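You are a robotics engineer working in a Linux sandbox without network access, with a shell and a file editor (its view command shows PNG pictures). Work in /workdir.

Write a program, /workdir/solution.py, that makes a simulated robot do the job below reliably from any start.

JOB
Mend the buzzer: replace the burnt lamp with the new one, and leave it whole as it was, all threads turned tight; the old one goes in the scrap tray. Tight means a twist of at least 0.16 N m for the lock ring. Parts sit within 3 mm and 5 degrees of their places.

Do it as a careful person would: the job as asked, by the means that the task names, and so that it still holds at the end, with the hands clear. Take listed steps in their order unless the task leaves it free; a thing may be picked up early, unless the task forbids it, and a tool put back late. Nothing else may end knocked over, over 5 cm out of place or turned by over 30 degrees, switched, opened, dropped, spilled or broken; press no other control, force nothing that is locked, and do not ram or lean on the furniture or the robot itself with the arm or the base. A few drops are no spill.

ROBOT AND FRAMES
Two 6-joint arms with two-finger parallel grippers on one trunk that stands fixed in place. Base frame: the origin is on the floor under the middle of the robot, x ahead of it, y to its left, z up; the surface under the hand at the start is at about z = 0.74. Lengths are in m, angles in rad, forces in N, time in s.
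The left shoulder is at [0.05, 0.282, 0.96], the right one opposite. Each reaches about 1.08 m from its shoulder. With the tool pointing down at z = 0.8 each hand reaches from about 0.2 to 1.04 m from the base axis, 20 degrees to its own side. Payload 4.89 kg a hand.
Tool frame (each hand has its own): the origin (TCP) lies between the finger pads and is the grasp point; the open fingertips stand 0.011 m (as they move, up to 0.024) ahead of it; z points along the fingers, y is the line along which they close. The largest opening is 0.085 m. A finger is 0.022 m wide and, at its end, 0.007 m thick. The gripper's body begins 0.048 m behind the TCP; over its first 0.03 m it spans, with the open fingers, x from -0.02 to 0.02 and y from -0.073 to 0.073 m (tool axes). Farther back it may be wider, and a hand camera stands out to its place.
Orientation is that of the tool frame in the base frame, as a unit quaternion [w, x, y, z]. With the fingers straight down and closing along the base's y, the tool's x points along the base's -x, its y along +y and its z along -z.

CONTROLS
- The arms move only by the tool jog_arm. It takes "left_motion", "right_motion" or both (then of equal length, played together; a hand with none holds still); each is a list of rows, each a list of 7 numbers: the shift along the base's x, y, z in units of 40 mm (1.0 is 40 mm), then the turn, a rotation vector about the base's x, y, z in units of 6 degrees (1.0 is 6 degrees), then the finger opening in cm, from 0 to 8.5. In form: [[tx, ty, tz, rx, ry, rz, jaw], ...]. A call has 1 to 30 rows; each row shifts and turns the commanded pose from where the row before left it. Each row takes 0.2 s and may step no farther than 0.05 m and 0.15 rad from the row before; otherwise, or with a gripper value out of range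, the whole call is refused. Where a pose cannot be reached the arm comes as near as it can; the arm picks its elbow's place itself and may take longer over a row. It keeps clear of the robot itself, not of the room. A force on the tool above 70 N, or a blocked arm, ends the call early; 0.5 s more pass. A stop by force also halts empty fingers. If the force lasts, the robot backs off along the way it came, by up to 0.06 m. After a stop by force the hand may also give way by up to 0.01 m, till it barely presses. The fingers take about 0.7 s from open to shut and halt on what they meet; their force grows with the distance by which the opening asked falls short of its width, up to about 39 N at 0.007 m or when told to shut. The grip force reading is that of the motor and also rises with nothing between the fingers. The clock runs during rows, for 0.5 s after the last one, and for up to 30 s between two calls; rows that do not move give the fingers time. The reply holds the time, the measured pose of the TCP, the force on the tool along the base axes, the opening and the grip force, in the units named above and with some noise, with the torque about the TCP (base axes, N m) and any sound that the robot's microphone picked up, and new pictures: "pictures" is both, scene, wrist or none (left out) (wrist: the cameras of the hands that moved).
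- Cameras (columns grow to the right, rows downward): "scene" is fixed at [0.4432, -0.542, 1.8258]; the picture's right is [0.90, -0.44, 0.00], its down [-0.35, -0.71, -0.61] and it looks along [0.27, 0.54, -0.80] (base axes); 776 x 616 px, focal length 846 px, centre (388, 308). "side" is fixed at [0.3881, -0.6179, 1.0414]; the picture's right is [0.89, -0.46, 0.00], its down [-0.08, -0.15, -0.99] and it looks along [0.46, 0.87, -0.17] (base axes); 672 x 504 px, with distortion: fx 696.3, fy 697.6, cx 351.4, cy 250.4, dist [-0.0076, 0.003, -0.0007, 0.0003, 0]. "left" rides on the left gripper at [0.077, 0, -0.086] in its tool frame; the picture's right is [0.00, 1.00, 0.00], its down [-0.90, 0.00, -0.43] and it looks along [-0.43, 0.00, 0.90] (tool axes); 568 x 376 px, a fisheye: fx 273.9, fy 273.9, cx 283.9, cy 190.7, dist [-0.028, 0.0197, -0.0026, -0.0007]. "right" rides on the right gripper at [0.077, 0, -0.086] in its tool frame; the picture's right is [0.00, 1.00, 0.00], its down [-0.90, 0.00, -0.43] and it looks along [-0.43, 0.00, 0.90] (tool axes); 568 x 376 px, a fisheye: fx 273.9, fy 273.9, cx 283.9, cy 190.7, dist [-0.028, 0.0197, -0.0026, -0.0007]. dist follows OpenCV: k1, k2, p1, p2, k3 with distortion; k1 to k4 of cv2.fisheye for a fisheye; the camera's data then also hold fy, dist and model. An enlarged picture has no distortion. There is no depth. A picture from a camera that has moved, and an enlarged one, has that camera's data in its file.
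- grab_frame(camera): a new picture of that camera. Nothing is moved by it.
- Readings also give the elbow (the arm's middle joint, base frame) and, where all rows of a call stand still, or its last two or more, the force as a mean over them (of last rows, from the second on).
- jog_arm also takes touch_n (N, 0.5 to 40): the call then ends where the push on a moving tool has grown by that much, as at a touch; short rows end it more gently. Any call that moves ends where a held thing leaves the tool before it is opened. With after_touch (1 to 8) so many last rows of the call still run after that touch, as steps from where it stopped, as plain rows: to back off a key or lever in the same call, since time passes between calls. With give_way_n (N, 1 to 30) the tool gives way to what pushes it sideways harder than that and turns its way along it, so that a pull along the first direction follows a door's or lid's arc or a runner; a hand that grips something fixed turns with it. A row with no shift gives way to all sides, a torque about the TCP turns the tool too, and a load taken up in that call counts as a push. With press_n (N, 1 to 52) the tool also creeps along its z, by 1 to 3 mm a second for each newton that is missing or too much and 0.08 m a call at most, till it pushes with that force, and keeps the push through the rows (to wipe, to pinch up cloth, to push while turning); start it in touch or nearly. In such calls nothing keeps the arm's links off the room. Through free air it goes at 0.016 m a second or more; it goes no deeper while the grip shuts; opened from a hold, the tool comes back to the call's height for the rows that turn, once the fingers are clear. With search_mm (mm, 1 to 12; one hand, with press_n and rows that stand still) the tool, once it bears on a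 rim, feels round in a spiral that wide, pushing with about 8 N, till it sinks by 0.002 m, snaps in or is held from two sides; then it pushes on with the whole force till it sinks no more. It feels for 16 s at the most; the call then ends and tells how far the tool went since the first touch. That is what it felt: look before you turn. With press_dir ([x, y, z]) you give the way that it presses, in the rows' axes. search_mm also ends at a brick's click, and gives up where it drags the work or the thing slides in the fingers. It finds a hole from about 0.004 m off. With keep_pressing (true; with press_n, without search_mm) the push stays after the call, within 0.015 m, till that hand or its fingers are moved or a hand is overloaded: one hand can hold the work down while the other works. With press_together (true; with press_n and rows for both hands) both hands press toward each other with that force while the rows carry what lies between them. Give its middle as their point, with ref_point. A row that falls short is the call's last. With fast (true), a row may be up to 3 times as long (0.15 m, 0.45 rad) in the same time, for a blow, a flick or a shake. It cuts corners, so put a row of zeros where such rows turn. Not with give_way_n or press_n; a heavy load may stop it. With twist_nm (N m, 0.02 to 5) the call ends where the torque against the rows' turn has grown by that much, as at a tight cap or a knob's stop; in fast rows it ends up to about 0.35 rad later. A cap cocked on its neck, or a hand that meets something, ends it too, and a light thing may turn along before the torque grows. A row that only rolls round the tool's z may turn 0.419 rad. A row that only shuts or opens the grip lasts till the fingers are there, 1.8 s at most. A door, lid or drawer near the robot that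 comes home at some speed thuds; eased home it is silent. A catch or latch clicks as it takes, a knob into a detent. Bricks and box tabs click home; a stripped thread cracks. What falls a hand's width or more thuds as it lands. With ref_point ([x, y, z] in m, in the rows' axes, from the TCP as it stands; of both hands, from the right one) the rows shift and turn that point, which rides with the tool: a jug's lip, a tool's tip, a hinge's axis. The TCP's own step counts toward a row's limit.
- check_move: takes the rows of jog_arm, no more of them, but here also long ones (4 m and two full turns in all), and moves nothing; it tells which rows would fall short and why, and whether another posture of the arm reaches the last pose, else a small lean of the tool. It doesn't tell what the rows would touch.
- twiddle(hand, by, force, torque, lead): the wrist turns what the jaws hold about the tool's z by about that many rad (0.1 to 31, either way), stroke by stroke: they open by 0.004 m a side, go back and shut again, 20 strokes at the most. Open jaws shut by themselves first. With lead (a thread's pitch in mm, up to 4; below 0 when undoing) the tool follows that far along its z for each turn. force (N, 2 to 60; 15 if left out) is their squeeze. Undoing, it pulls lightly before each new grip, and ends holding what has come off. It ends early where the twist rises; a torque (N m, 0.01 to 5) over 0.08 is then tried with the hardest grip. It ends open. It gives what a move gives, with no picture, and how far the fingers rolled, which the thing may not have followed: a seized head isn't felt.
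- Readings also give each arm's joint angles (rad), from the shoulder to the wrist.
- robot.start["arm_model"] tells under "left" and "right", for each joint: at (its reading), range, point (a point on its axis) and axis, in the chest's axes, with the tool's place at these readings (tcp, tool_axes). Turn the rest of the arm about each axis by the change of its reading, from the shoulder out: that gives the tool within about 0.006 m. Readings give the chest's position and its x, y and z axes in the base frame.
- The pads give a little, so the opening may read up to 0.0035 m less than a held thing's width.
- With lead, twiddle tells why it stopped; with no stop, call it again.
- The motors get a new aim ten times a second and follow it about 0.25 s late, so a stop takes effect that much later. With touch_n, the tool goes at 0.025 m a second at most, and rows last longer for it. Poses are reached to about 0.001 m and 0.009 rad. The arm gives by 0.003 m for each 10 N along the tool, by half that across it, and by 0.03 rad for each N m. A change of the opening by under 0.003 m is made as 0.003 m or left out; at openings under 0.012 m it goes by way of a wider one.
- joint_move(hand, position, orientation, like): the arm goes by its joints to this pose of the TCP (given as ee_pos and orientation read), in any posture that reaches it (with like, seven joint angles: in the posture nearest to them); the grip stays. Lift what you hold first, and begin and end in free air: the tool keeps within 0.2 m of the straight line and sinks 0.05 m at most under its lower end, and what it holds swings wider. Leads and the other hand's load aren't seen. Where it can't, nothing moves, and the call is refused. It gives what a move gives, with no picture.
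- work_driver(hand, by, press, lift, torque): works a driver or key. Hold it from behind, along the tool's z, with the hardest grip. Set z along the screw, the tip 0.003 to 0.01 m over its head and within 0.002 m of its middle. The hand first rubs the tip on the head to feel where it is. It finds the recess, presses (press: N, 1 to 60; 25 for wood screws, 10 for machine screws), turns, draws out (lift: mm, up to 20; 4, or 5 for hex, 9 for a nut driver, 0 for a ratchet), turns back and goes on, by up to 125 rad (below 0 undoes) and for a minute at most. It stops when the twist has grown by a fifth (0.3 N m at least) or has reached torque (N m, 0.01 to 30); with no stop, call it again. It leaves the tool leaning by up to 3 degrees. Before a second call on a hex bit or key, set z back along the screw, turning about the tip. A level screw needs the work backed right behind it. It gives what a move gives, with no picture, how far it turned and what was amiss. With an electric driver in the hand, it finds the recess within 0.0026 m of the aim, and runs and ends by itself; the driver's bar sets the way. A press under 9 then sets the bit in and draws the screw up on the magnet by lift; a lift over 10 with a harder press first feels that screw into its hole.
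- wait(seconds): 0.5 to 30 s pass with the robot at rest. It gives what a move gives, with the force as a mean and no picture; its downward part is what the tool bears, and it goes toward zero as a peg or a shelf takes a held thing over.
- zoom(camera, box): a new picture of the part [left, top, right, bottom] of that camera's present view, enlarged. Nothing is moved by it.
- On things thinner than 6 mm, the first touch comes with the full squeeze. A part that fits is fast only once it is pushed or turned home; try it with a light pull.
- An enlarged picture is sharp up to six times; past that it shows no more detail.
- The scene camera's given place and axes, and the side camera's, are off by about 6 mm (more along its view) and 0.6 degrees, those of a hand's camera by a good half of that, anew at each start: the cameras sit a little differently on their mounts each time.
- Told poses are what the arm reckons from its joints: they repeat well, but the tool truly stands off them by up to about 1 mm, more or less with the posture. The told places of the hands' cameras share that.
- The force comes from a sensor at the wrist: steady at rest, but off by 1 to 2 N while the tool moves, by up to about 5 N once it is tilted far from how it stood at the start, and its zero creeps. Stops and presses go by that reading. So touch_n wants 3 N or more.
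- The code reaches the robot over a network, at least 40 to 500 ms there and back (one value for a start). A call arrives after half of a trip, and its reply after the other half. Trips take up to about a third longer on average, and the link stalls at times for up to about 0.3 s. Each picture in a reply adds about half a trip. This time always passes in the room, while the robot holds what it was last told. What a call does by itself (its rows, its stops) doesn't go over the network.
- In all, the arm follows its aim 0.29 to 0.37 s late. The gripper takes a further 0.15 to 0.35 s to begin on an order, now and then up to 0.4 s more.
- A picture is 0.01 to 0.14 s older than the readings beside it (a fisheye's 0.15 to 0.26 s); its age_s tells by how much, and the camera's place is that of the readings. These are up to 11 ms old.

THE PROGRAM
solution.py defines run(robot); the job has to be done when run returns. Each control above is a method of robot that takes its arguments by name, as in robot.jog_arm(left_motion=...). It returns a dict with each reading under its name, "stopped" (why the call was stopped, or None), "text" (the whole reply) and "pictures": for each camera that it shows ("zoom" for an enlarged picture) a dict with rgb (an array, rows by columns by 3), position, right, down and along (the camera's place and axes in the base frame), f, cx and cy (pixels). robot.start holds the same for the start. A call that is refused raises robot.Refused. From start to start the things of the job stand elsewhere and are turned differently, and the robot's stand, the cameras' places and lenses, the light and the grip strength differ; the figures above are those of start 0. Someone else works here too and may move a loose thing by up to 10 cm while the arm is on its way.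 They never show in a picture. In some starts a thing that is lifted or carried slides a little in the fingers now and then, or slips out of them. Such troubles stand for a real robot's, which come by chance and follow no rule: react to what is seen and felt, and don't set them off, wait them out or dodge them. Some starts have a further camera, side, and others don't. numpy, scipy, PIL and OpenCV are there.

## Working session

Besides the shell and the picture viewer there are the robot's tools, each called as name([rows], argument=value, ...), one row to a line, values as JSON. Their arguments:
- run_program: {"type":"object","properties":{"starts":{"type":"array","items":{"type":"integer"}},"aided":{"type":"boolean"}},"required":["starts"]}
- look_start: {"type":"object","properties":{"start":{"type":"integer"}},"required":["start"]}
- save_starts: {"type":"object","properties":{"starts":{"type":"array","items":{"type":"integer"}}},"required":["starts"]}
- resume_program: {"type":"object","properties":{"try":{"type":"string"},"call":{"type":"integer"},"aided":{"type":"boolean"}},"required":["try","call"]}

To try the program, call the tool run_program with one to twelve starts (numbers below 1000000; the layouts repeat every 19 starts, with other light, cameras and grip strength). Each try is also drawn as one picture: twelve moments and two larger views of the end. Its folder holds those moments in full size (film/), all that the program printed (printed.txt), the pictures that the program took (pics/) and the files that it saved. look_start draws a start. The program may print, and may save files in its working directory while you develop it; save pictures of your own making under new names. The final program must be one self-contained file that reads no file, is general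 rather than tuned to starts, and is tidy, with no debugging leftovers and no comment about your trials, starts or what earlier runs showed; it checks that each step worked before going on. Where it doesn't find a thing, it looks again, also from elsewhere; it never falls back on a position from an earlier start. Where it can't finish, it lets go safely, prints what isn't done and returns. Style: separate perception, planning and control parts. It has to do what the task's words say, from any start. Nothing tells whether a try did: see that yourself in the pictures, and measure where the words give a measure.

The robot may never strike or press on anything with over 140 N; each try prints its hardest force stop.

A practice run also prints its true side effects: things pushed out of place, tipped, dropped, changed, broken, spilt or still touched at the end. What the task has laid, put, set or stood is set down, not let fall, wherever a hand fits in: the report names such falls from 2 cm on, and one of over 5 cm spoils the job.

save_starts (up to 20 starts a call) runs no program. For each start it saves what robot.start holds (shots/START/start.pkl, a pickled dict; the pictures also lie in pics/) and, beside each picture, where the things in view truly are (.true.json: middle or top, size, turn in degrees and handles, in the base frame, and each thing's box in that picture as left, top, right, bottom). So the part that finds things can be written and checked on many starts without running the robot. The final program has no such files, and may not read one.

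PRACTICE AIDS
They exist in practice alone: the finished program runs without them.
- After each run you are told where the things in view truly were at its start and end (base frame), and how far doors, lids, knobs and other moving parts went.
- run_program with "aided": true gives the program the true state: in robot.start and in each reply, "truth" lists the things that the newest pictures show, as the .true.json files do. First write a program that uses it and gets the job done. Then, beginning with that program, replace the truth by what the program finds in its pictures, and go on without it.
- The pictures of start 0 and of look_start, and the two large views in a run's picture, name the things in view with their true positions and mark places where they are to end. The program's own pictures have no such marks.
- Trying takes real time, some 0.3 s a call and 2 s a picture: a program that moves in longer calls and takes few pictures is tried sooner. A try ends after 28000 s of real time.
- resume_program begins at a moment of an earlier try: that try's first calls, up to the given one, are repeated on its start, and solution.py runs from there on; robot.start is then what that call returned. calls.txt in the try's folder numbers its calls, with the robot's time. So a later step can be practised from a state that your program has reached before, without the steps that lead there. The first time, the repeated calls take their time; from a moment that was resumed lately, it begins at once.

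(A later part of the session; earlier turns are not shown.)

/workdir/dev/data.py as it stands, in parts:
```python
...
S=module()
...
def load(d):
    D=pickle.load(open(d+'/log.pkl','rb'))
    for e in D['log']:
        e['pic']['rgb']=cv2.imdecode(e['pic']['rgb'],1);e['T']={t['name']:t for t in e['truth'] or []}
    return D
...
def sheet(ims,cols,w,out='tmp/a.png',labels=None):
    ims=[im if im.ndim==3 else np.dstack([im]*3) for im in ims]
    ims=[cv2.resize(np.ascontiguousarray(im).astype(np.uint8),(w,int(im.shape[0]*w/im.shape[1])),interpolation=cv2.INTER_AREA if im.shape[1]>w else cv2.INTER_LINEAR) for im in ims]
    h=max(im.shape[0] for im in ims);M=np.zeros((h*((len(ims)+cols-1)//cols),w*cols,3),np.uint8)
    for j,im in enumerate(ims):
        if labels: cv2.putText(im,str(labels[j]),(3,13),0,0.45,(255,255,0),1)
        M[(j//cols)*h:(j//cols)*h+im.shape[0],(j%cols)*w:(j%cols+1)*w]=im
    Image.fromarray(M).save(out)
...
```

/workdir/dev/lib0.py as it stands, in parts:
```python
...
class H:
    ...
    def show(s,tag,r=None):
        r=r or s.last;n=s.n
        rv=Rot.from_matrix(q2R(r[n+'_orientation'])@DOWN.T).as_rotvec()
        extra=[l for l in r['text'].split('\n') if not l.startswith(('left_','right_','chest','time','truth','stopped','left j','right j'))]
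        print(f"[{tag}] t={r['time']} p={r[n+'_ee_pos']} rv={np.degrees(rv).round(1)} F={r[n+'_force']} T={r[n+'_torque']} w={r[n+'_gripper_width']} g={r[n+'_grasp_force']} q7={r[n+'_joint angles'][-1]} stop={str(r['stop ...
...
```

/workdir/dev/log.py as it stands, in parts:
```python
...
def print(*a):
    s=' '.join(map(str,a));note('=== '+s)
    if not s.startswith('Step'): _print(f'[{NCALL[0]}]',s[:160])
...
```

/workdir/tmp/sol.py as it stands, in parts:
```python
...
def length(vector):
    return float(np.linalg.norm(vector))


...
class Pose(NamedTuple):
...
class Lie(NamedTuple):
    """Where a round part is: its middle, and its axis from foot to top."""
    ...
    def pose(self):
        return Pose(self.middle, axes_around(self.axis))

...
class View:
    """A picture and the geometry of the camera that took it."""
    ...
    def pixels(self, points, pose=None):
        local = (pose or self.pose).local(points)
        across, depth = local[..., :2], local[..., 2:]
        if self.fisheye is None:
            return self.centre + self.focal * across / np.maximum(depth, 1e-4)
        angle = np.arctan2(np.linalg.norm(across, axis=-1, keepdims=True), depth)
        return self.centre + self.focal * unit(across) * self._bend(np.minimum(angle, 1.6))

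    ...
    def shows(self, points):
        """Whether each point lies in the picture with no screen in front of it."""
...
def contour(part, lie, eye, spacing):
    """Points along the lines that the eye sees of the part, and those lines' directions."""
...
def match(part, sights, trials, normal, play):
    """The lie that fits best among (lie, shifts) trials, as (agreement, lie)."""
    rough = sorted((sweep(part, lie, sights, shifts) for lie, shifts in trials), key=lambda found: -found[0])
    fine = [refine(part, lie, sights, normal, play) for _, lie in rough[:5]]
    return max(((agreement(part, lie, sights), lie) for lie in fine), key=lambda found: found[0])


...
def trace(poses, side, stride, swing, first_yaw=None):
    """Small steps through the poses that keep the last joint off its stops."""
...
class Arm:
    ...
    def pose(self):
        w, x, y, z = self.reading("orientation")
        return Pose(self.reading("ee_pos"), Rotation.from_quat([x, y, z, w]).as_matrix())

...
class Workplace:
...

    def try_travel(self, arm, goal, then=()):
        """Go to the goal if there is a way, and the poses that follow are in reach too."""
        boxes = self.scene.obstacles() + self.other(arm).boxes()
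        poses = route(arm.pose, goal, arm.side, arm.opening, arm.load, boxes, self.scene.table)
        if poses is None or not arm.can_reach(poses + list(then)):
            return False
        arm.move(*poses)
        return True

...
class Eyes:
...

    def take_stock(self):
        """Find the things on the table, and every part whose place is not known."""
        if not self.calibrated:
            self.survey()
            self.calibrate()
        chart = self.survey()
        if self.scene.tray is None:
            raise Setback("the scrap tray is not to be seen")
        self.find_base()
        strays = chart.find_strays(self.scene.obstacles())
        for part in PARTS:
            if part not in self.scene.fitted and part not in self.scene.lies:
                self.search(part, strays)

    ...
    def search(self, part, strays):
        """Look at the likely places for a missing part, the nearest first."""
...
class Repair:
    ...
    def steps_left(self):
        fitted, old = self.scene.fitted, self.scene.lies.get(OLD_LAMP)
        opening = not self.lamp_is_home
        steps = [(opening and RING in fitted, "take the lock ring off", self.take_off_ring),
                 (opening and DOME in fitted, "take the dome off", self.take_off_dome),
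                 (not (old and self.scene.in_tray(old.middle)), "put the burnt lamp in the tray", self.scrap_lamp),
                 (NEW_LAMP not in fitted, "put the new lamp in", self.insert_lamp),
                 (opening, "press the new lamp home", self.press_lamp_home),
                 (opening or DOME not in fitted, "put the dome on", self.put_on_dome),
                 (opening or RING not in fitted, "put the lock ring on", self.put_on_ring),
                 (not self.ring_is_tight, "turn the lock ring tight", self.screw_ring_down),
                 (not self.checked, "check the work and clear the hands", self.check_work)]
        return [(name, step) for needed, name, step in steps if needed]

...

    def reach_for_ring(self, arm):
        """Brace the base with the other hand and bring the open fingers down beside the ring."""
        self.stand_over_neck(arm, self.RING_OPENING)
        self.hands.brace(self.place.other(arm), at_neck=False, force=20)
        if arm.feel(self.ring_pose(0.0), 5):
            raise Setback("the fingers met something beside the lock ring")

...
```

run_program(starts=[0], aided=true)

```text
start 0: the program ran to its end; ended at 1222 s after 658 calls; force stops 0; side effects: none; picture: runs/019_start0/film.png
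truly, at the start (base frame, m): red dome middle [0.785, 0.0, 0.811], turned -90.0 degrees; new lamp middle [0.849, -0.123, 0.747], turned -22.0 degrees; lock ring middle [0.785, 0.0, 0.79], turned -90.0 degrees; buzz scrap top [0.75, 0.25, 0.744], turned -101.0 degrees; scrap tray middle [0.75, 0.25, 0.754], turned -101.0 degrees; lamp holder middle [0.765, -0.2, 0.748], turned -90.0 degrees; buzzer base middle [0.785, 0.0, 0.768], turned -90.0 degrees
truly, at the end (base frame, m): red dome middle [0.64, -0.12, 0.761], turned -90.0 degrees; new lamp middle [0.96, 0.039, 0.747], turned -154.0 degrees; lock ring middle [0.629, 0.0, 0.748], turned -90.0 degrees; burnt lamp middle [0.732, 0.247, 0.752], turned 88.0 degrees; buzz scrap top [0.75, 0.25, 0.744], turned -101.0 degrees; scrap tray middle [0.75, 0.25, 0.754], turned -101.0 degrees; lamp holder middle [0.765, -0.2, 0.748], turned -90.0 degrees
[227] Setback: the new lamp does not go down onto its place
[271] Setback: the new lamp does not go down onto its place
[323] Setback: the new lamp is not on its seat
[388] Setback: the new lamp does not go down onto its place
[437] Setback: there is no place to lay the new lamp
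[525] Setback: the new lamp is not on its seat
[556] Setback: no hand can get at the new lamp
[580] Setback: the fingers missed the new lamp
[605] Setback: no hand can get at the new lamp
[622] Setback: no hand can get at the new lamp
[639] Setback: no hand can get at the new lamp
[656] Setback: no hand can get at the new lamp
[658] Not done: put the new lamp in; press the new lamp home; put the dome on; put the lock ring on; turn the lock ring tight; check the work and clear the hands
calls 658 pics 113 cpu 56 t 1222.0
```

```bash
cd /workdir && cut -c1-250 runs/019_start0/trace.txt | sed -n 1,175p | awk 'NR>28' | sed 's/take_off_ring/tor/; s/reach_for_ring/rfr/; s/take_stock/ts/; s/try_travel/tt/' | cut -c1-220 | awk 'NR<45 || NR>88'
```

```text
43 ts/calibrate/close_up/close_up pic#12
45 t=65.4 ts/calibrate/tt/move R p=[0.7818, 0.0031, 0.9228] yaw=130 lean=0 F=[0.0, 0.0, 0.4] Tz=0.0 w=0.0851 g=0.0
46 ts/calibrate/close_up/close_up pic#13
48 t=69.6 ts/calibrate/tt/move R p=[0.7708, -0.0502, 0.8913] yaw=75 lean=30 F=[-0.3, 0.3, -0.6] Tz=-0.05 w=0.0851 g=0.1
49 ts/calibrate/close_up/close_up pic#14
51 t=74.9 ts/calibrate/tt/move R p=[0.7285, 0.0106, 0.9099] yaw=-10 lean=25 F=[1.1, -0.4, -1.0] Tz=0.02 w=0.0851 g=0.0
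52 ts/calibrate/close_up/close_up pic#15
    fit_base [4, 4, 4, 4, 3, 4] [ 0.7851 -0.0002  0.7786] yaw=0.1 misfit=0.64 err=[ 0.1 -0.2]
54 t=79.0 ts/survey/travel/tt/move R p=[0.5993, -0.2305, 1.0504] yaw=-0 lean=0 F=[0.1, 0.0, 0.1] Tz=-0.01 w=0.0851 g=0.1
56 t=81.6 ts/survey/travel/tt/move L p=[0.6003, 0.2303, 1.0511] yaw=0 lean=0 F=[-0.1, 0.3, 0.4] Tz=0.0 w=0.0851 g=0.1
57 ts/survey/picture pic#16
58 ts/survey/picture pic#17
60 t=85.2 ts/survey/travel/tt/move R p=[0.8197, -0.2302, 1.0499] yaw=0 lean=0 F=[0.1, -0.2, 0.4] Tz=0.0 w=0.0851 g=0.0
62 t=88.5 ts/survey/travel/tt/move L p=[0.8196, 0.2292, 1.05] yaw=0 lean=0 F=[-0.1, -1.1, 0.1] Tz=0.02 w=0.0851 g=0.1
63 ts/survey/picture pic#18
64 ts/survey/picture pic#19
66 t=93.6 ts/find_base/look_round/make_room/go_home/travel/tt/move R p=[0.5496, -0.3601, 1.021] yaw=-0 lean=0 F=[-0.1, 0.1, 0.7] Tz=-0.01 w=0.0851 g=0.0
68 t=97.2 ts/find_base/look_round/tt/move L p=[0.794, 0.0022, 0.902] yaw=0 lean=0 F=[-0.3, 0.0, 0.1] Tz=0.02 w=0.0851 g=0.0
69 ts/find_base/look_round/close_up/close_up pic#20
    fit_base [4] [0.7849 0.0004 0.7786] yaw=-0.2 misfit=0.19 err=[-0.1  0.4]
    strays [(0.844, -0.122, 256)]
71 t=102.3 ts/search/look_round/make_room/go_home/travel/tt/move L p=[0.5499, 0.3606, 1.02] yaw=0 lean=0 F=[-0.3, -0.9, 0.6] Tz=0.0 w=0.0851 g=0.1
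73 t=106.8 ts/search/look_round/tt/move R p=[0.8546, -0.122, 0.8753] yaw=0 lean=0 F=[-0.3, -0.1, -0.1] Tz=0.0 w=0.0851 g=0.0
74 ts/search/look_round/close_up/close_up pic#21
76 t=112.0 ts/search/look_round/tt/move R p=[0.8402, -0.1137, 0.8752] yaw=120 lean=0 F=[0.0, -0.4, 0.4] Tz=0.0 w=0.0851 g=0.1
77 ts/search/look_round/close_up/close_up pic#22
    match_resting new lamp pics[21, 22] q=0.74 at [ 0.8493 -0.1235  0.7475] tilt=93 head=158 err=[ 0.3 -0.5  0.5] truetilt=90 (1.4s)
=== Step: take the lock ring off
78 t=115.1 tor/rfr/stand_over_neck/set_jaw R p=[0.8403, -0.1137, 0.8752] yaw=120 lean=0 F=[-0.4, -0.7, 0.3] Tz=0.0 w=0.0745 g=0.0
80 t=120.2 tor/rfr/stand_over_neck/travel/tt/move R p=[0.7834, 0.0007, 0.8684] yaw=0 lean=0 F=[-0.5, -0.4, 0.1] Tz=0.0 w=0.0745 g=0.1
81 tor/rfr/stand_over_neck/check_base/close_up/close_up pic#23
    fit_base [4] [ 0.7849 -0.0003  0.7786] yaw=0.1 misfit=0.22 err=[-0.1 -0.3]
82 t=121.7 tor/rfr/stand_over_neck/move R p=[0.7851, -0.0005, 0.8689] yaw=0 lean=0 F=[-0.8, 0.0, -0.1] Tz=-0.01 w=0.0745 g=0.2
83 t=123.1 tor/rfr/brace/set_jaw L p=[0.5497, 0.3606, 1.0202] yaw=0 lean=0 F=[-0.2, -0.5, 0.2] Tz=0.01 w=0.0804 g=0.1
85 t=128.6 tor/rfr/brace/travel/tt/move L p=[0.7854, 0.1157, 0.8593] yaw=-90 lean=45 F=[0.6, 0.4, 1.4] Tz=-0.13 w=0.0804 g=0.1
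86 t=133.3 tor/rfr/brace/feel L p=[0.7855, 0.0654, 0.804] yaw=-90 lean=45 F=[0.9, 1.0, 1.1] Tz=-0.16 w=0.0804 g=0.0
87 t=135.5 tor/rfr/brace/feel L p=[0.785, 0.0646, 0.7948] yaw=-90 lean=45 F=[0.9, 0.3, 2.6] Tz=-0.14 w=0.0804 g=0.2 STOP[stopped in row 8 (left hand): the force on the tool changed by as much as was asked; the c]
88 t=137.9 tor/rfr/brace/press_down L p=[0.7861, 0.0655, 0.7954] yaw=-90 lean=45 F=[0.4, 1.0, 19.6] Tz=-0.13 w=0.0785 g=7.0
89 t=142.2 tor/rfr/feel R p=[0.7845, -0.0, 0.8065] yaw=0 lean=0 F=[0.4, -0.2, 1.2] Tz=0.03 w=0.0745 g=0.0 >> red dome[0.784, 0.001, 0.811]y-90.0t0
90 t=143.6 tor/grip_ring/move R p=[0.7851, -0.0004, 0.8072] yaw=0 lean=0 F=[0.0, 0.1, 0.2] Tz=0.01 w=0.0745 g=0.1
91 t=145.8 tor/grip_ring/grip/set_jaw R p=[0.7848, -0.0002, 0.8076] yaw=0 lean=0 F=[-2.3, 1.0, 1.8] Tz=0.0 w=0.0597 g=38.9
92 t=151.4 tor/screw R p=[0.7854, -0.0005, 0.8079] yaw=135 lean=0 F=[0.4, 0.5, 3.5] Tz=-0.05 w=0.0597 g=38.7 >> red dome[0.784, 0.0, 0.811]y-90.0t0
93 t=152.8 tor/feel R p=[0.7854, -0.0005, 0.8079] yaw=135 lean=0 F=[2.1, 0.7, 0.7] Tz=0.02 w=0.0597 g=39.1 STOP[stopped in row 4 (right hand): the force on the tool changed by as much as was asked; the ]
94 t=154.3 tor/grip_ring/set_jaw R p=[0.785, -0.0005, 0.8084] yaw=135 lean=0 F=[-0.6, -0.4, 0.7] Tz=0.01 w=0.0745 g=0.0
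141 t=272.4 tor/park/lay_down/tt/move R p=[0.6296, -0.0001, 0.7925] yaw=0 lean=0 F=[0.3, 0.7, 0.0] Tz=0.02 w=0.0597 g=38.6 >> lock ring[0.63, 0.0, 0.781]y-89.0t0
142 t=274.9 tor/park/lay_down/feel R p=[0.6297, -0.0007, 0.7599] yaw=-0 lean=0 F=[-0.1, 0.3, 1.0] Tz=0.0 w=0.0597 g=38.7 STOP[stopped in row 10 (right hand): the force on the tool changed by as much as was asked; the] >>
143 t=276.5 tor/park/lay_down/feel R p=[0.6297, -0.0007, 0.7599] yaw=-0 lean=0 F=[0.0, 0.2, 0.4] Tz=0.01 w=0.0597 g=38.3
144 t=278.1 tor/park/lay_down/release/set_jaw R p=[0.6296, -0.0007, 0.7599] yaw=-0 lean=0 F=[-0.2, -0.1, 0.3] Tz=0.0 w=0.0804 g=0.0 >> lock ring[0.629, 0.0, 0.748]y-90.0t0
145 t=280.4 tor/park/lay_down/withdraw R p=[0.6292, -0.0006, 0.8099] yaw=-0 lean=0 F=[0.4, 0.2, 0.0] Tz=0.0 w=0.0804 g=0.0
146 tor/park/lay_down/check_loose/close_up/close_up pic#24
    match_near lock ring pics[24] q=0.56 at [ 0.6291 -0.0005  0.7482] tilt=1 head=-4 vs believed [-1.   0.2 -0.9] 0.5deg err=[ 0.1 -0.5  0.2] truetilt=0 (0.2s)
=== Step: take the dome off
147 t=282.4 take_off_dome/stand_over_neck/set_jaw R p=[0.6292, -0.0006, 0.8098] yaw=-0 lean=0 F=[0.3, 0.3, -0.1] Tz=-0.01 w=0.0655 g=0.1
149 t=285.4 take_off_dome/stand_over_neck/travel/tt/move R p=[0.7855, -0.0009, 0.8709] yaw=-0 lean=0 F=[-0.5, 0.3, 0.1] Tz=0.0 w=0.0655 g=0.1
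150 take_off_dome/stand_over_neck/check_base/close_up/close_up pic#25
    fit_base [2] [ 0.7847 -0.0002  0.7786] yaw=0.0 misfit=0.39 err=[-0.3 -0.2]
151 t=287.0 take_off_dome/stand_over_neck/move R p=[0.7848, -0.0003, 0.8722] yaw=0 lean=0 F=[0.1, 0.4, 0.1] Tz=-0.01 w=0.0655 g=0.1
152 t=291.0 take_off_dome/feel R p=[0.7851, -0.0002, 0.8243] yaw=0 lean=0 F=[-0.2, 0.3, 0.2] Tz=0.0 w=0.0655 g=0.1
153 t=293.4 take_off_dome/grip/set_jaw R p=[0.7851, -0.0002, 0.8244] yaw=0 lean=0 F=[0.4, 0.5, 0.5] Tz=0.0 w=0.0431 g=39.1
154 t=295.0 take_off_dome/pick_up/withdraw R p=[0.7851, -0.0, 0.8389] yaw=0 lean=0 F=[0.1, 0.0, -0.3] Tz=-0.03 w=0.0431 g=38.3 >> red dome[0.785, 0.0, 0.826]y-90.0t0
156 t=298.7 take_off_dome/park/lay_down/tt/move R p=[0.6401, -0.1201, 0.8066] yaw=0 lean=0 F=[0.4, 0.1, 0.5] Tz=0.03 w=0.0431 g=39.0 >> red dome[0.64, -0.12, 0.794]y-90.0t0
157 t=301.2 take_off_dome/park/lay_down/feel R p=[0.6399, -0.1198, 0.7742] yaw=0 lean=0 F=[0.2, 0.1, 1.1] Tz=0.01 w=0.0431 g=38.4 STOP[stopped in row 9 (right hand): the force on the tool changed by as much as was asked;
158 t=302.8 take_off_dome/park/lay_down/feel R p=[0.6399, -0.1199, 0.7742] yaw=0 lean=0 F=[0.0, 0.0, 0.9] Tz=0.0 w=0.0431 g=38.9
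159 t=304.3 take_off_dome/park/lay_down/release/set_jaw R p=[0.64, -0.1198, 0.7742] yaw=0 lean=0 F=[0.1, -0.1, 1.0] Tz=0.0 w=0.0652 g=0.1
160 t=306.7 take_off_dome/park/lay_down/withdraw R p=[0.6402, -0.1199, 0.8242] yaw=0 lean=0 F=[-0.3, 0.4, -0.4] Tz=-0.02 w=0.0652 g=0.1
161 take_off_dome/park/lay_down/check_loose/close_up/close_up pic#26
    match_near red dome pics[26] q=0.62 at [ 0.6394 -0.1201  0.7611] tilt=1 head=170 vs believed [-0.2 -0.2 -0.5] 1.1deg err=[-0.6 -0.1  0.1] truetilt=0 (0.2s)
=== Step: put the burnt lamp in the tray
163 t=311.1 scrap_lamp/pull_lamp/stand_over_neck/make_room/go_home/travel/tt/move R p=[0.5497, -0.3594, 1.0202] yaw=0 lean=0 F=[0.3, 0.6, -0.2] Tz=-0.02 w=0.0652 g=0.2
164 t=312.9 scrap_lamp/pull_lamp/stand_over_neck/set_jaw L p=[0.5508, 0.3592, 1.0211] yaw=-0 lean=0 F=[0.6, -0.4, 0.3] Tz=0.01 w=0.03 g=0.0
166 t=317.7 scrap_lamp/pull_lamp/stand_over_neck/travel/tt/move L p=[0.7837, -0.0013, 0.8768] yaw=-0 lean=0 F=[-0.1, -0.1, 0.2] Tz=0.02 w=0.03 g=0.1
167 scrap_lamp/pull_lamp/stand_over_neck/check_base/close_up/close_up pic#27 >> burnt lamp[0.785, 0.0, 0.804]y-90.0t0
    fit_base [4] [0.7847 0.0002 0.7786] yaw=-0.2 misfit=0.30 err=[-0.3  0.2]
168 t=319.3 scrap_lamp/pull_lamp/stand_over_neck/move L p=[0.7853, 0.0002, 0.8776] yaw=0 lean=0 F=[-0.4, -0.7, 0.0] Tz=-0.01 w=0.03 g=0.0
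169 scrap_lamp/pull_lamp/check_fitted/close_up/close_up pic#28
    match_near burnt lamp pics[28] q=0.54 at [ 0.7845 -0.0001  0.8045] tilt=2 head=5 vs believed [-0.3 -0.3 -0.3] 1.7deg err=[-0.5 -0.1  0.5] truetilt=0 (0.2s)
171 t=324.7 scrap_lamp/pull_lamp/travel/tt/move L p=[0.7851, 0.0615, 0.9182] yaw=-90 lean=30 F=[0.8, -0.1, 0.9] Tz=-0.12 w=0.03 g=0.0
172 t=325.9 scrap_lamp/pull_lamp/brace/set_jaw R p=[0.5498, -0.3594, 1.0202] yaw=0 lean=0 F=[0.3, 0.4, -0.4] Tz=-0.01 w=0.0652 g=0.0
174 t=331.3 scrap_lamp/pull_lamp/brace/travel/tt/move R p=[0.7855, -0.0577, 0.8639] yaw=90 lean=45 F=[-1.4, 1.0, -1.1] Tz=-0.16 w=0.0652 g=0.1
175 t=336.3 scrap_lamp/pull_lamp/brace/feel R p=[0.7837, -0.0083, 0.8063] yaw=90 lean=45 F=[-1.3, 1.1, -1.1] Tz=-0.17 w=0.0652 g=0.0
176 t=338.5 scrap_lamp/pull_lamp/brace/feel R p=[0.785, -0.0076, 0.7984] yaw=90 lean=45 F=[-1.2, 1.2, 0.0] Tz=-0.14 w=0.0652 g=0.6 STOP[stopped in row 8 (right hand): the force on the tool changed by as much as was asked
177 t=341.7 scrap_lamp/pull_lamp/brace/press_down R p=[0.7852, -0.008, 0.7983] yaw=90 lean=46 F=[-6.5, -0.4, 33.6] Tz=0.25 w=0.0648 g=10.5
178 t=349.0 scrap_lamp/pull_lamp/feel L p=[0.7856, 0.0082, 0.8219] yaw=-90 lean=30 F=[0.4, 0.0, 1.2] Tz=-0.08 w=0.03 g=0.1
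179 t=350.5 scrap_lamp/pull_lamp/grip/set_jaw L p=[0.7853, 0.0084, 0.8227] yaw=-90 lean=30 F=[1.3, 0.0, 3.5] Tz=-0.12 w=0.0148 g=38.4
180 t=353.5 scrap_lamp/pull_lamp/feel L p=[0.7852, 0.0084, 0.8478] yaw=-90 lean=30 F=[0.9, 0.4, -0.1] Tz=-0.13 w=0.0148 g=38.9 ['heard: pop'] >> burnt lamp[0.785, 0.0, 0.83]y-90.0t1
181 t=355.1 scrap_lamp/pull_lamp/back_out/withdraw R p=[0.7842, -0.0171, 0.798] yaw=90 lean=46 F=[-1.1, 0.7, -1.2] Tz=-0.14 w=0.0663 g=0.0 STOP[stopped in row 3 (right hand): the held thing left the tool; the commanded p
182 t=357.6 scrap_lamp/pull_lamp/back_out/withdraw R p=[0.7857, -0.0508, 0.8548] yaw=90 lean=46 F=[-1.4, 1.4, -2.2] Tz=-0.2 w=0.0663 g=0.1
184 t=363.1 scrap_lamp/pull_lamp/make_room/go_home/travel/tt/move R p=[0.55, -0.3608, 1.0194] yaw=0 lean=0 F=[0.5, 0.8, -0.1] Tz=0.0 w=0.0663 g=0.0
186 t=370.0 scrap_lamp/lay_down/tt/move L p=[0.746, 0.2532, 0.8043] yaw=0 lean=34 F=[2.2, 0.4, 0.7] Tz=0.03 w=0.0148 g=38.5 >> burnt lamp[0.733, 0.253, 0.789]y1.0t65
187 scrap_lamp/lay_down/check_tray/picture pic#29
    tray_share 1.00
188 t=372.7 scrap_lamp/lay_down/feel L p=[0.7454, 0.2535, 0.7704] yaw=0 lean=34 F=[1.2, 0.7, 1.4] Tz=0.07 w=0.0148 g=38.6 STOP[stopped in row 10 (left hand): the force on the tool changed by as much as was asked; the ] >
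189 t=374.3 scrap_lamp/lay_down/feel R p=[0.55, -0.3607, 1.0194] yaw=0 lean=0 F=[0.7, 0.9, -0.1] Tz=0.0 w=0.0663 g=0.0
190 t=375.8 scrap_lamp/lay_down/release/set_jaw L p=[0.7454, 0.2535, 0.7704] yaw=0 lean=34 F=[1.3, 0.8, 0.5] Tz=0.07 w=0.0304 g=0.0 >> burnt lamp[0.732, 0.247, 0.752]y88.0t90
191 t=378.2 scrap_lamp/lay_down/withdraw L p=[0.7451, 0.2532, 0.8198] yaw=0 lean=34 F=[1.4, 0.7, -0.1] Tz=0.04 w=0.0304 g=0.1
192 scrap_lamp/lay_down/check_loose/close_up/close_up pic#30
    match_near burnt lamp pics[30] q=0.70 at [0.7315 0.2474 0.752 ] tilt=90 head=-2 vs believed [-1.4 -6.1 -0.1] 1.8deg err=[-0.5  0.4  0. ] truetilt=90 (0.4s)
=== Step: put the new lamp in
194 t=383.0 insert_lamp/take_for_fitting/take/make_room/go_home/travel/tt/move L p=[0.5499, 0.3599, 1.0203] yaw=0 lean=0 F=[0.9, -0.3, 0.3] Tz=0.0 w=0.0304 g=0.1
195 t=385.0 insert_lamp/take_for_fitting/take/set_jaw R p=[0.55, -0.3607, 1.0194] yaw=0 lean=0 F=[0.5, 0.6, 0.4] Tz=0.01 w=0.0207 g=0.1
197 t=389.7 insert_lamp/take_for_fitting/take/tt/move R p=[0.8497, -0.1241, 0.816] yaw=-22 lean=0 F=[-0.9, 0.1, 0.7] Tz=0.02 w=0.0207 g=0.0
198 insert_lamp/take_for_fitting/take/check_loose/close_up/close_up pic#31
    match_near new lamp pics[31] q=0.78 at [ 0.8489 -0.1237  0.7474] tilt=93 head=158 vs believed [-0.3 -0.3 -0.1] 0.5deg err=[-0.1 -0.7  0.4] truetilt=90 (0.4s)
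```

View /workdir/runs/019_start0/film.png

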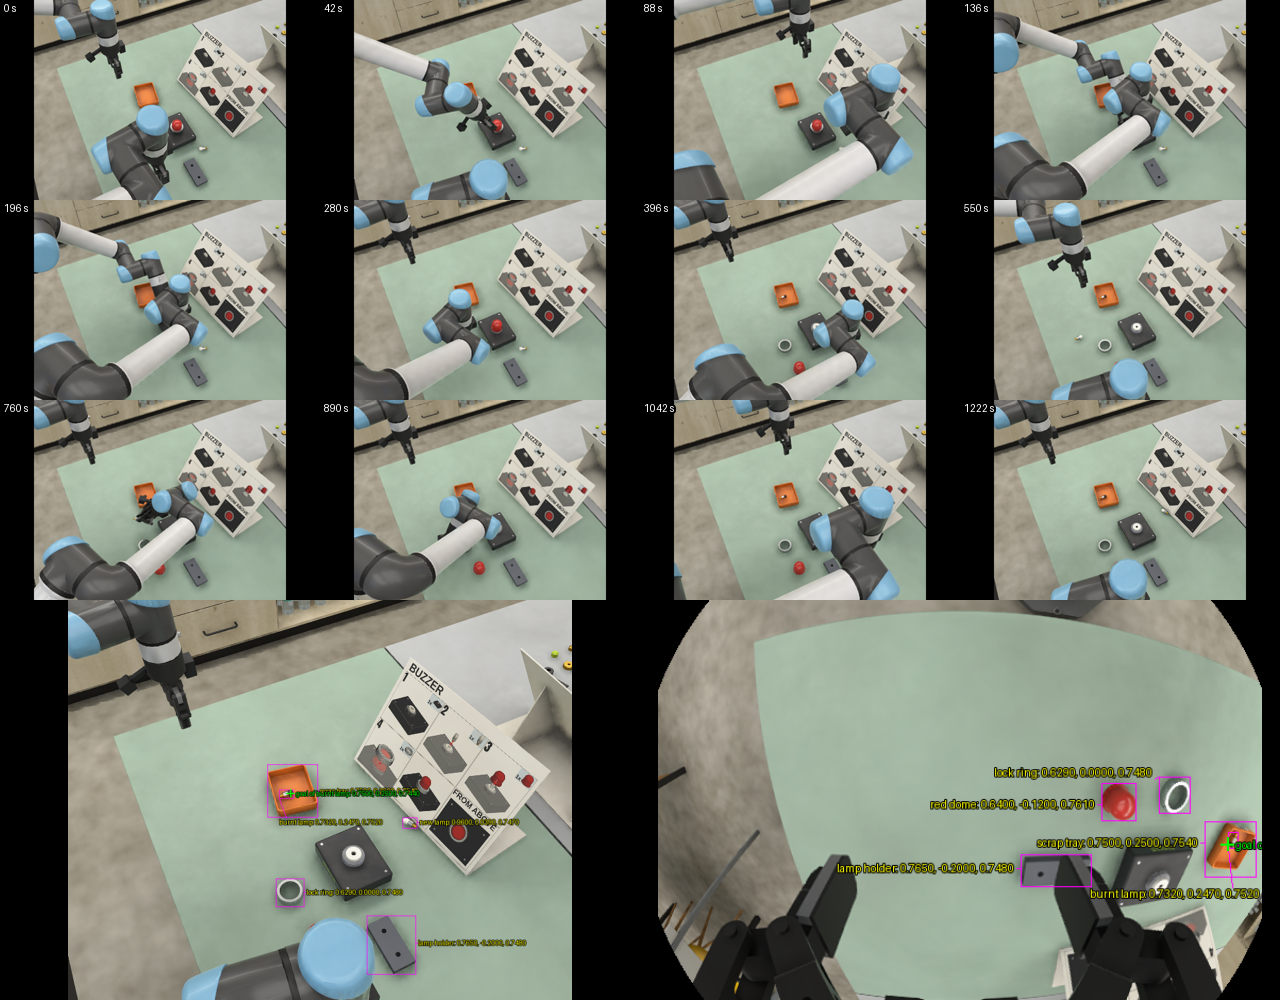

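```bash
cd /workdir && cat > dev/tr.py <<'E'
import sys,re
# tr.py run from to [grep]
L=open(f'/workdir/runs/{sys.argv[1]}/trace.txt').read().split('\n');a,b=int(sys.argv[2]),int(sys.argv[3]);n=0
for l in L:
    m=re.match(r'(\d+) ',l)
    if m:n=int(m[1])
    if a<=n<=b and (len(sys.argv)<5 or re.search(sys.argv[4],l)):
        l=re.sub(r' (\w+/)+(\w+/\w+) ',r' \2 ',l.replace('/try_travel','').replace('/close_up/close_up',''))
        l=re.sub(r'STOP\[stopped in row (\d+) \(\w+ hand\): the force on the tool changed[^\]]*\]',r'TOUCH\1',l)
        l=re.sub(r'STOP\[stopped in row (\d+) \(\w+ hand\): ([^;\]]*)[^\]]*\]',r'STOP\1[\2]',l)
        l=re.sub(r' t=[\d.]+','',l).replace(', ',',').replace('  ',' ')
        print(l[:260])
E
python3 dev/tr.py 019_start0 199 228; python3 dev/tr.py 019_start0 229 660 '===|match_|set_on_neck/feel|set_on_neck/release|back_out'
```

```text
199 take/move R p=[0.8488,-0.1236,0.816] yaw=-22 lean=0 F=[-0.4,0.0,0.7] Tz=0.02 w=0.0207 g=0.1
200 take/feel R p=[0.849,-0.1232,0.7643] yaw=-22 lean=0 F=[-0.2,0.3,1.4] Tz=0.01 w=0.0207 g=0.2 TOUCH16
201 take/withdraw R p=[0.8489,-0.1235,0.7654] yaw=-22 lean=0 F=[-0.1,0.0,0.4] Tz=0.01 w=0.0207 g=0.1
202 grip/set_jaw R p=[0.8489,-0.1235,0.7654] yaw=-22 lean=0 F=[0.1,0.1,0.8] Tz=0.01 w=0.0148 g=38.8 >> new lamp[0.849,-0.123,0.748]y-105.0t90
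203 pick_up/withdraw R p=[0.849,-0.1235,0.7804] yaw=-22 lean=0 F=[0.0,0.1,-0.1] Tz=-0.01 w=0.0148 g=38.7 >> new lamp[0.849,-0.123,0.762]y-105.0t90
205 lay_down/move R p=[0.5899,-0.229,0.7982] yaw=90 lean=3 F=[0.4,0.3,0.0] Tz=0.0 w=0.0148 g=39.0 >> new lamp[0.59,-0.229,0.78]y93.0t87
206 lay_down/feel R p=[0.59,-0.2291,0.7655] yaw=90 lean=3 F=[0.3,0.3,0.8] Tz=0.03 w=0.0148 g=39.9 TOUCH10 >> new lamp[0.59,-0.229,0.748]y91.0t88
207 lay_down/feel R p=[0.59,-0.229,0.7655] yaw=90 lean=3 F=[0.1,0.3,0.8] Tz=0.03 w=0.0148 g=38.6
208 release/set_jaw R p=[0.59,-0.229,0.7655] yaw=90 lean=3 F=[0.1,0.3,0.6] Tz=0.03 w=0.0304 g=0.0 >> new lamp[0.591,-0.229,0.747]y0.0t90
209 lay_down/withdraw R p=[0.59,-0.2289,0.8154] yaw=90 lean=3 F=[0.5,0.2,0.3] Tz=-0.02 w=0.0304 g=0.1
210 lay_down/check_loose pic#32
  match_near new lamp pics[32] q=0.79 at [ 0.5912 -0.23  0.7479] tilt=92 head=-90 vs believed [ 1.2 -0.3 -0.2] 1.9deg err=[ 0.2 -1.  0.9] truetilt=90 (0.4s)
212 take/move R p=[0.59,-0.2456,0.8808] yaw=-67 lean=39 F=[-0.3,1.6,-0.6] Tz=-0.06 w=0.0304 g=0.1
213 take/move R p=[0.5899,-0.2475,0.8164] yaw=-90 lean=45 F=[-0.9,1.7,-0.8] Tz=-0.1 w=0.0304 g=0.1
214 take/check_loose pic#33
  match_near new lamp pics[33] q=0.71 at [ 0.5911 -0.2293 0.7482] tilt=92 head=-90 vs believed [-0.1 0.7 0.3] 0.4deg err=[ 0.1 -0.3 1.2] truetilt=90 (0.4s)
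215 take/move R p=[0.5913,-0.2476,0.8166] yaw=-90 lean=45 F=[-1.0,1.5,-1.0] Tz=-0.12 w=0.0304 g=0.1
216 take/feel R p=[0.5916,-0.2477,0.7645] yaw=-90 lean=45 F=[-0.8,1.8,0.2] Tz=-0.11 w=0.0304 g=0.0 TOUCH16
217 take/withdraw R p=[0.5916,-0.2475,0.7655] yaw=-90 lean=45 F=[-0.7,1.5,-0.7] Tz=-0.11 w=0.0304 g=0.1
218 grip/set_jaw R p=[0.5916,-0.2475,0.7656] yaw=-90 lean=45 F=[-0.7,1.3,-0.6] Tz=-0.11 w=0.0148 g=38.7 >> new lamp[0.592,-0.229,0.747]y1.0t90
219 pick_up/withdraw R p=[0.5916,-0.2478,0.7799] yaw=-90 lean=45 F=[-0.9,1.7,-1.2] Tz=-0.13 w=0.0148 g=39.2 >> new lamp[0.592,-0.229,0.762]y1.0t90
221 travel/move R p=[0.7836,-0.0174,0.8477] yaw=90 lean=47 F=[-1.4,1.1,-1.1] Tz=-0.19 w=0.0148 g=38.7 >> new lamp[0.783,0.001,0.83]y-99.0t2
222 set_on_neck/check_held pic#34
  match_held new lamp pics[34] q=0.45 at [ 0.783 -0.0035 0.8362] tilt=3 head=-102 vs believed [-0.7 -4.2 6. ] 3.1deg err=[-0. -4.5 6.2] truetilt=2 (0.5s)
223 set_on_neck/move R p=[0.7851,-0.0136,0.8422] yaw=90 lean=44 F=[-1.3,1.5,-0.9] Tz=-0.16 w=0.0148 g=38.3 >> new lamp[0.785,0.004,0.824]y-99.0t1
224 set_on_neck/move R p=[0.7848,-0.0126,0.8422] yaw=90 lean=44 F=[-1.3,1.5,-1.0] Tz=-0.17 w=0.0148 g=39.0 >> new lamp[0.785,0.006,0.824]y-99.0t1
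225 set_on_neck/move R p=[0.7844,-0.0135,0.8424] yaw=90 lean=44 F=[-1.0,1.9,-0.5] Tz=-0.14 w=0.0148 g=39.1 >> new lamp[0.784,0.005,0.824]y-99.0t1
226 set_on_neck/feel R p=[0.7846,-0.0131,0.8324] yaw=90 lean=44 F=[-0.8,1.7,0.3] Tz=-0.14 w=0.0148 g=38.9 TOUCH4 >> new lamp[0.785,0.005,0.814]y-99.0t1
227 set_on_neck/feel R p=[0.7846,-0.0131,0.8324] yaw=90 lean=44 F=[-1.0,1.4,-0.3] Tz=-0.14 w=0.0148 g=38.4 >> new lamp[0.784,0.005,0.814]y-99.0t1
=== Setback: the new lamp does not go down onto its place
228 let_go/withdraw R p=[0.7846,-0.0131,0.8376] yaw=90 lean=44 F=[-1.3,1.6,-1.2] Tz=-0.17 w=0.0148 g=38.6 >> new lamp[0.784,0.005,0.819]y-99.0t1
  match_near new lamp pics[35] q=0.72 at [0.6398 0.1261 0.7483] tilt=91 head=-90 vs believed [-0.  6.3 0.2] 1.4deg err=[-0.2 0.1 1.3] truetilt=90 (0.4s)
=== Step: put the new lamp in
  match_near new lamp pics[41] q=0.72 at [0.6394 0.1266 0.7485] tilt=92 head=-90 vs believed [-0.4 0.5 0.2] 0.6deg err=[-0.6 0.6 1.5] truetilt=90 (0.4s)
  match_held new lamp pics[42] q=0.48 at [0.784 0.0023 0.8362] tilt=4 head=93 vs believed [-0.4 0.6 6.9] 4.1deg err=[-0.  1.3 6.2] truetilt=2 (0.5s)
270 set_on_neck/feel L p=[0.7851,0.017,0.8263] yaw=-90 lean=43 F=[0.9,1.8,0.8] Tz=-0.15 w=0.0148 g=38.8 TOUCH6 >> new lamp[0.785,-0.001,0.806]y81.0t2
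271 set_on_neck/feel R p=[0.5496,-0.36,1.0205] yaw=-0 lean=0 F=[0.9,0.2,0.6] Tz=0.0 w=0.0851 g=0.0 >> new lamp[0.785,-0.001,0.808]y81.0t2
=== Setback: the new lamp does not go down onto its place
  match_near new lamp pics[43] q=0.77 at [0.5415 0.0894 0.7483] tilt=91 head=0 vs believed [-8.4 -0.2 0.2] 1.2deg err=[-0.5 0.4 1.3] truetilt=90 (0.4s)
=== Step: put the new lamp in
  match_near new lamp pics[49] q=0.77 at [0.5413 0.0896 0.7485] tilt=92 head=-0 vs believed [-0.2 0.3 0.2] 0.6deg err=[-0.7 0.6 1.5] truetilt=90 (0.4s)
  match_held new lamp pics[50] q=0.45 at [ 0.7833 -0.0028 0.8233] tilt=40 head=88 vs believed [ 0.1 -4. -7. ] 39.8deg err=[ 0.3 -2.8 -7.7] truetilt=2 (0.5s)
312 set_on_neck/feel L p=[0.7847,0.0004,0.837] yaw=-0 lean=7 F=[0.2,0.0,0.7] Tz=0.01 w=0.0148 g=38.8 TOUCH12 >> new lamp[0.787,0.0,0.812]y168.0t38
313 set_on_neck/feel R p=[0.5495,-0.3603,1.0215] yaw=-0 lean=0 F=[0.5,0.4,0.5] Tz=-0.01 w=0.0851 g=0.0
314 release/set_jaw L p=[0.7847,0.0004,0.8371] yaw=-0 lean=7 F=[-0.3,-0.4,0.6] Tz=0.02 w=0.03 g=0.1 >> new lamp[0.89,-0.054,0.748]y35.0t93
315 back_out/withdraw L p=[0.7774,0.0017,0.9114] yaw=-0 lean=7 F=[-0.2,0.0,-0.7] Tz=0.0 w=0.03 g=0.0 >> new lamp[0.884,-0.052,0.748]y-173.0t90
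=== Step: press the new lamp home
  match_near new lamp pics[52] q=0.19 at [0.7847 0.0024 0.8057] tilt=1 head=-121 vs believed [-0.4 2.8 -0.1] 1.2deg err=[-99.3 54.4 57.7] truetilt=90 (0.2s)
=== Setback: the new lamp is not on its seat
  match_near new lamp pics[58,59] q=0.16 at [0.7873 0.0012 0.8056] tilt=1 head=-102 vs believed [ 2.4 0.8 -0.2] 0.8deg err=[-96.7 53.2 57.6] truetilt=90 (0.4s)
  match_resting new lamp pics[60,61] q=0.79 at [ 0.8839 -0.0524 0.7475] tilt=92 head=95 err=[-0.1 -0.4 -0.5] truetilt=90 (1.4s)
=== Step: put the new lamp in
  match_near new lamp pics[62] q=0.79 at [ 0.8842 -0.0522 0.7476] tilt=90 head=97 vs believed [0.3 0.1 0.1] 2.3deg err=[ 0.2 -0.2 -0.4] truetilt=90 (0.5s)
  match_near new lamp pics[63] q=0.80 at [ 0.5902 -0.2309 0.7475] tilt=90 head=32 vs believed [ 0.3 -0.5 -0.6] 2.4deg err=[-0.8 -0.9 0.5] truetilt=90 (0.4s)
  match_near new lamp pics[64] q=0.69 at [ 0.5905 -0.2305 0.7478] tilt=91 head=32 vs believed [0.4 0.4 0.3] 1.1deg err=[-0.5 -0.5 0.8] truetilt=90 (0.4s)
  match_held new lamp pics[65] q=0.48 at [0.7841 0.0073 0.8224] tilt=39 head=-88 vs believed [ 0.2 6.1 -7.8] 38.9deg err=[ 0.1 5.3 -7.6] truetilt=2 (0.5s)
388 set_on_neck/feel R p=[0.7821,0.0007,0.8379] yaw=0 lean=8 F=[0.4,0.1,3.3] Tz=0.0 w=0.0148 g=38.8 >> new lamp[0.785,0.001,0.812]y148.0t38
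=== Setback: the new lamp does not go down onto its place
=== Setback: there is no place to lay the new lamp
  match_near new lamp pics[66] q=0.74 at [0.5172 0.0062 0.7484] tilt=91 head=-30 vs believed [ 6.9 -3.7 0.3] 1.3deg err=[0.2 0.2 1.4] truetilt=90 (0.4s)
=== Step: put the new lamp in
  match_near new lamp pics[72] q=0.71 at [0.5171 0.0063 0.7487] tilt=92 head=-30 vs believed [-0.1 0.2 0.3] 0.6deg err=[0.1 0.3 1.7] truetilt=90 (0.4s)
  match_held new lamp pics[73] q=0.44 at [ 0.784 -0.0025 0.8222] tilt=40 head=90 vs believed [ 0. -2.9 -7.2] 40.1deg err=[-0. -1.5 -6.8] truetilt=2 (0.5s)
514 set_on_neck/feel L p=[0.7859,0.0003,0.8374] yaw=-0 lean=7 F=[1.2,-1.0,0.7] Tz=0.04 w=0.0148 g=38.8 TOUCH11 >> new lamp[0.789,0.0,0.812]y147.0t38
515 set_on_neck/feel R p=[0.5504,-0.3596,1.0205] yaw=-0 lean=0 F=[0.6,1.2,0.0] Tz=0.0 w=0.0851 g=0.0
516 release/set_jaw L p=[0.7857,0.0003,0.8375] yaw=-0 lean=7 F=[0.9,-0.6,0.3] Tz=0.03 w=0.03 g=0.2 >> new lamp[0.91,0.025,0.748]y-146.0t90
517 back_out/withdraw L p=[0.7783,0.0001,0.9121] yaw=-0 lean=7 F=[0.3,-0.3,-0.2] Tz=0.0 w=0.03 g=0.1 >> new lamp[0.953,0.054,0.748]y-146.0t90
=== Step: press the new lamp home
  match_near new lamp pics[75] q=0.13 at [ 0.785 -0.0027 0.8057] tilt=1 head=163 vs believed [ 0. -2.7 -0.1] 1.0deg err=[-168.  -56.7  57.7] truetilt=90 (0.2s)
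=== Setback: the new lamp is not on its seat
  match_near new lamp pics[81,82] q=0.17 at [0.7859 0.0025 0.8057] tilt=1 head=-165 vs believed [ 1.  2.2 -0. ] 1.1deg err=[-167.1 -51.5  57.7] truetilt=90 (0.4s)
  match_resting new lamp pics[83,84] q=0.73 at [0.9527 0.0548 0.7477] tilt=91 head=124 err=[-0.3 0.8 -0.3] truetilt=90 (1.3s)
=== Step: put the new lamp in
=== Setback: no hand can get at the new lamp
=== Step: put the new lamp in
  match_near new lamp pics[90] q=0.73 at [0.9532 0.0545 0.748 ] tilt=91 head=124 vs believed [ 0.5 -0.3 0.3] 0.9deg err=[ 0.2 0.5 -0. ] truetilt=90 (0.4s)
=== Setback: the fingers missed the new lamp
581 back_out/withdraw L p=[0.9141,0.1126,0.8197] yaw=125 lean=45 F=[0.2,-0.3,1.2] Tz=-0.08 w=0.0 g=29.7
  match_resting new lamp pics[96,97] q=0.77 at [0.9606 0.0394 0.7468] tilt=91 head=115 err=[ 0.6 0.4 -0.2] truetilt=90 (1.3s)
=== Step: put the new lamp in
=== Setback: no hand can get at the new lamp
=== Step: put the new lamp in
=== Setback: no hand can get at the new lamp
=== Step: put the new lamp in
=== Setback: no hand can get at the new lamp
=== Step: put the new lamp in
=== Setback: no hand can get at the new lamp
=== Not done: put the new lamp in; press the new lamp home; put the dome on; put the lock ring on; turn the lock ring tight; check the work and clear the hands
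```

```bash
cd /workdir && cat >> dev/data.py <<'E'
PART={p.name:p for p in S.PARTS}
def rview(D,i):
    e=D['log'][i];B=[getattr(S,k)(S.Pose(*p),h) for k,p,h in e['screens']]
    return S.View(e['pic'],S.Pose(*e['corr']),B)
def draw(v,items,centre=None,pad=None,size=600):
    im=v.rgb.copy();M=np.array([[1.,0,0],[0,1,0]]);k=1
    if pad:
        c=v.pixels(centre);h=pad*v.focal[0]/S.length(centre-v.pose.p);k=size/(2*h)
        M=np.array([[k,0,size/2-k*c[0]],[0,k,size/2-k*c[1]]]);im=cv2.warpAffine(im,M,(size,size),flags=cv2.INTER_CUBIC)
    for part,lie,col in items:
        P,_=S.contour(part,lie,v.pose.p,part.radius/12);px=v.pixels(P[v.shows(P)])
        for u in (px-S.PIXEL_MIDDLE)*k+M[:,2]: cv2.circle(im,tuple(int(round(x*16)) for x in u),20,col,-1,cv2.LINE_AA,4)
    return im
E
cat > dev/show.py <<'E'
import sys;sys.path.insert(0,'/workdir/dev')
from data import *
# show.py run:pic,pic run:pic ...   (magenta = matched, cyan = believed)
ims=[];labs=[];cols=int(os.environ.get('COLS',3))
for a in sys.argv[1:]:
    r,ps=a.split(':');D=load('/workdir/runs/'+r)
    for i in map(int,ps.split(',')):
        v=rview(D,i);items=[];lab=f'{r} #{i}'
        for m in D['match']:
            if i in m['pics'] and not os.environ.get('RAW'):
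                items.append((PART[m['part']],S.Lie(*m['lie']),(255,0,255)));lab+=f" q={m['q']:.2f}"
                if m['kind']!='match_resting':items.insert(0,(PART[m['part']],S.Lie(*m['arg']),(0,255,255)))
        ims.append(draw(v,items));labs.append(lab)
sheet(ims,cols,1500//cols,labels=labs,out='/workdir/tmp/a.png')
E
python3 dev/show.py 019_start0:34,42,50,33,28,24
```

```text
(no output)
```

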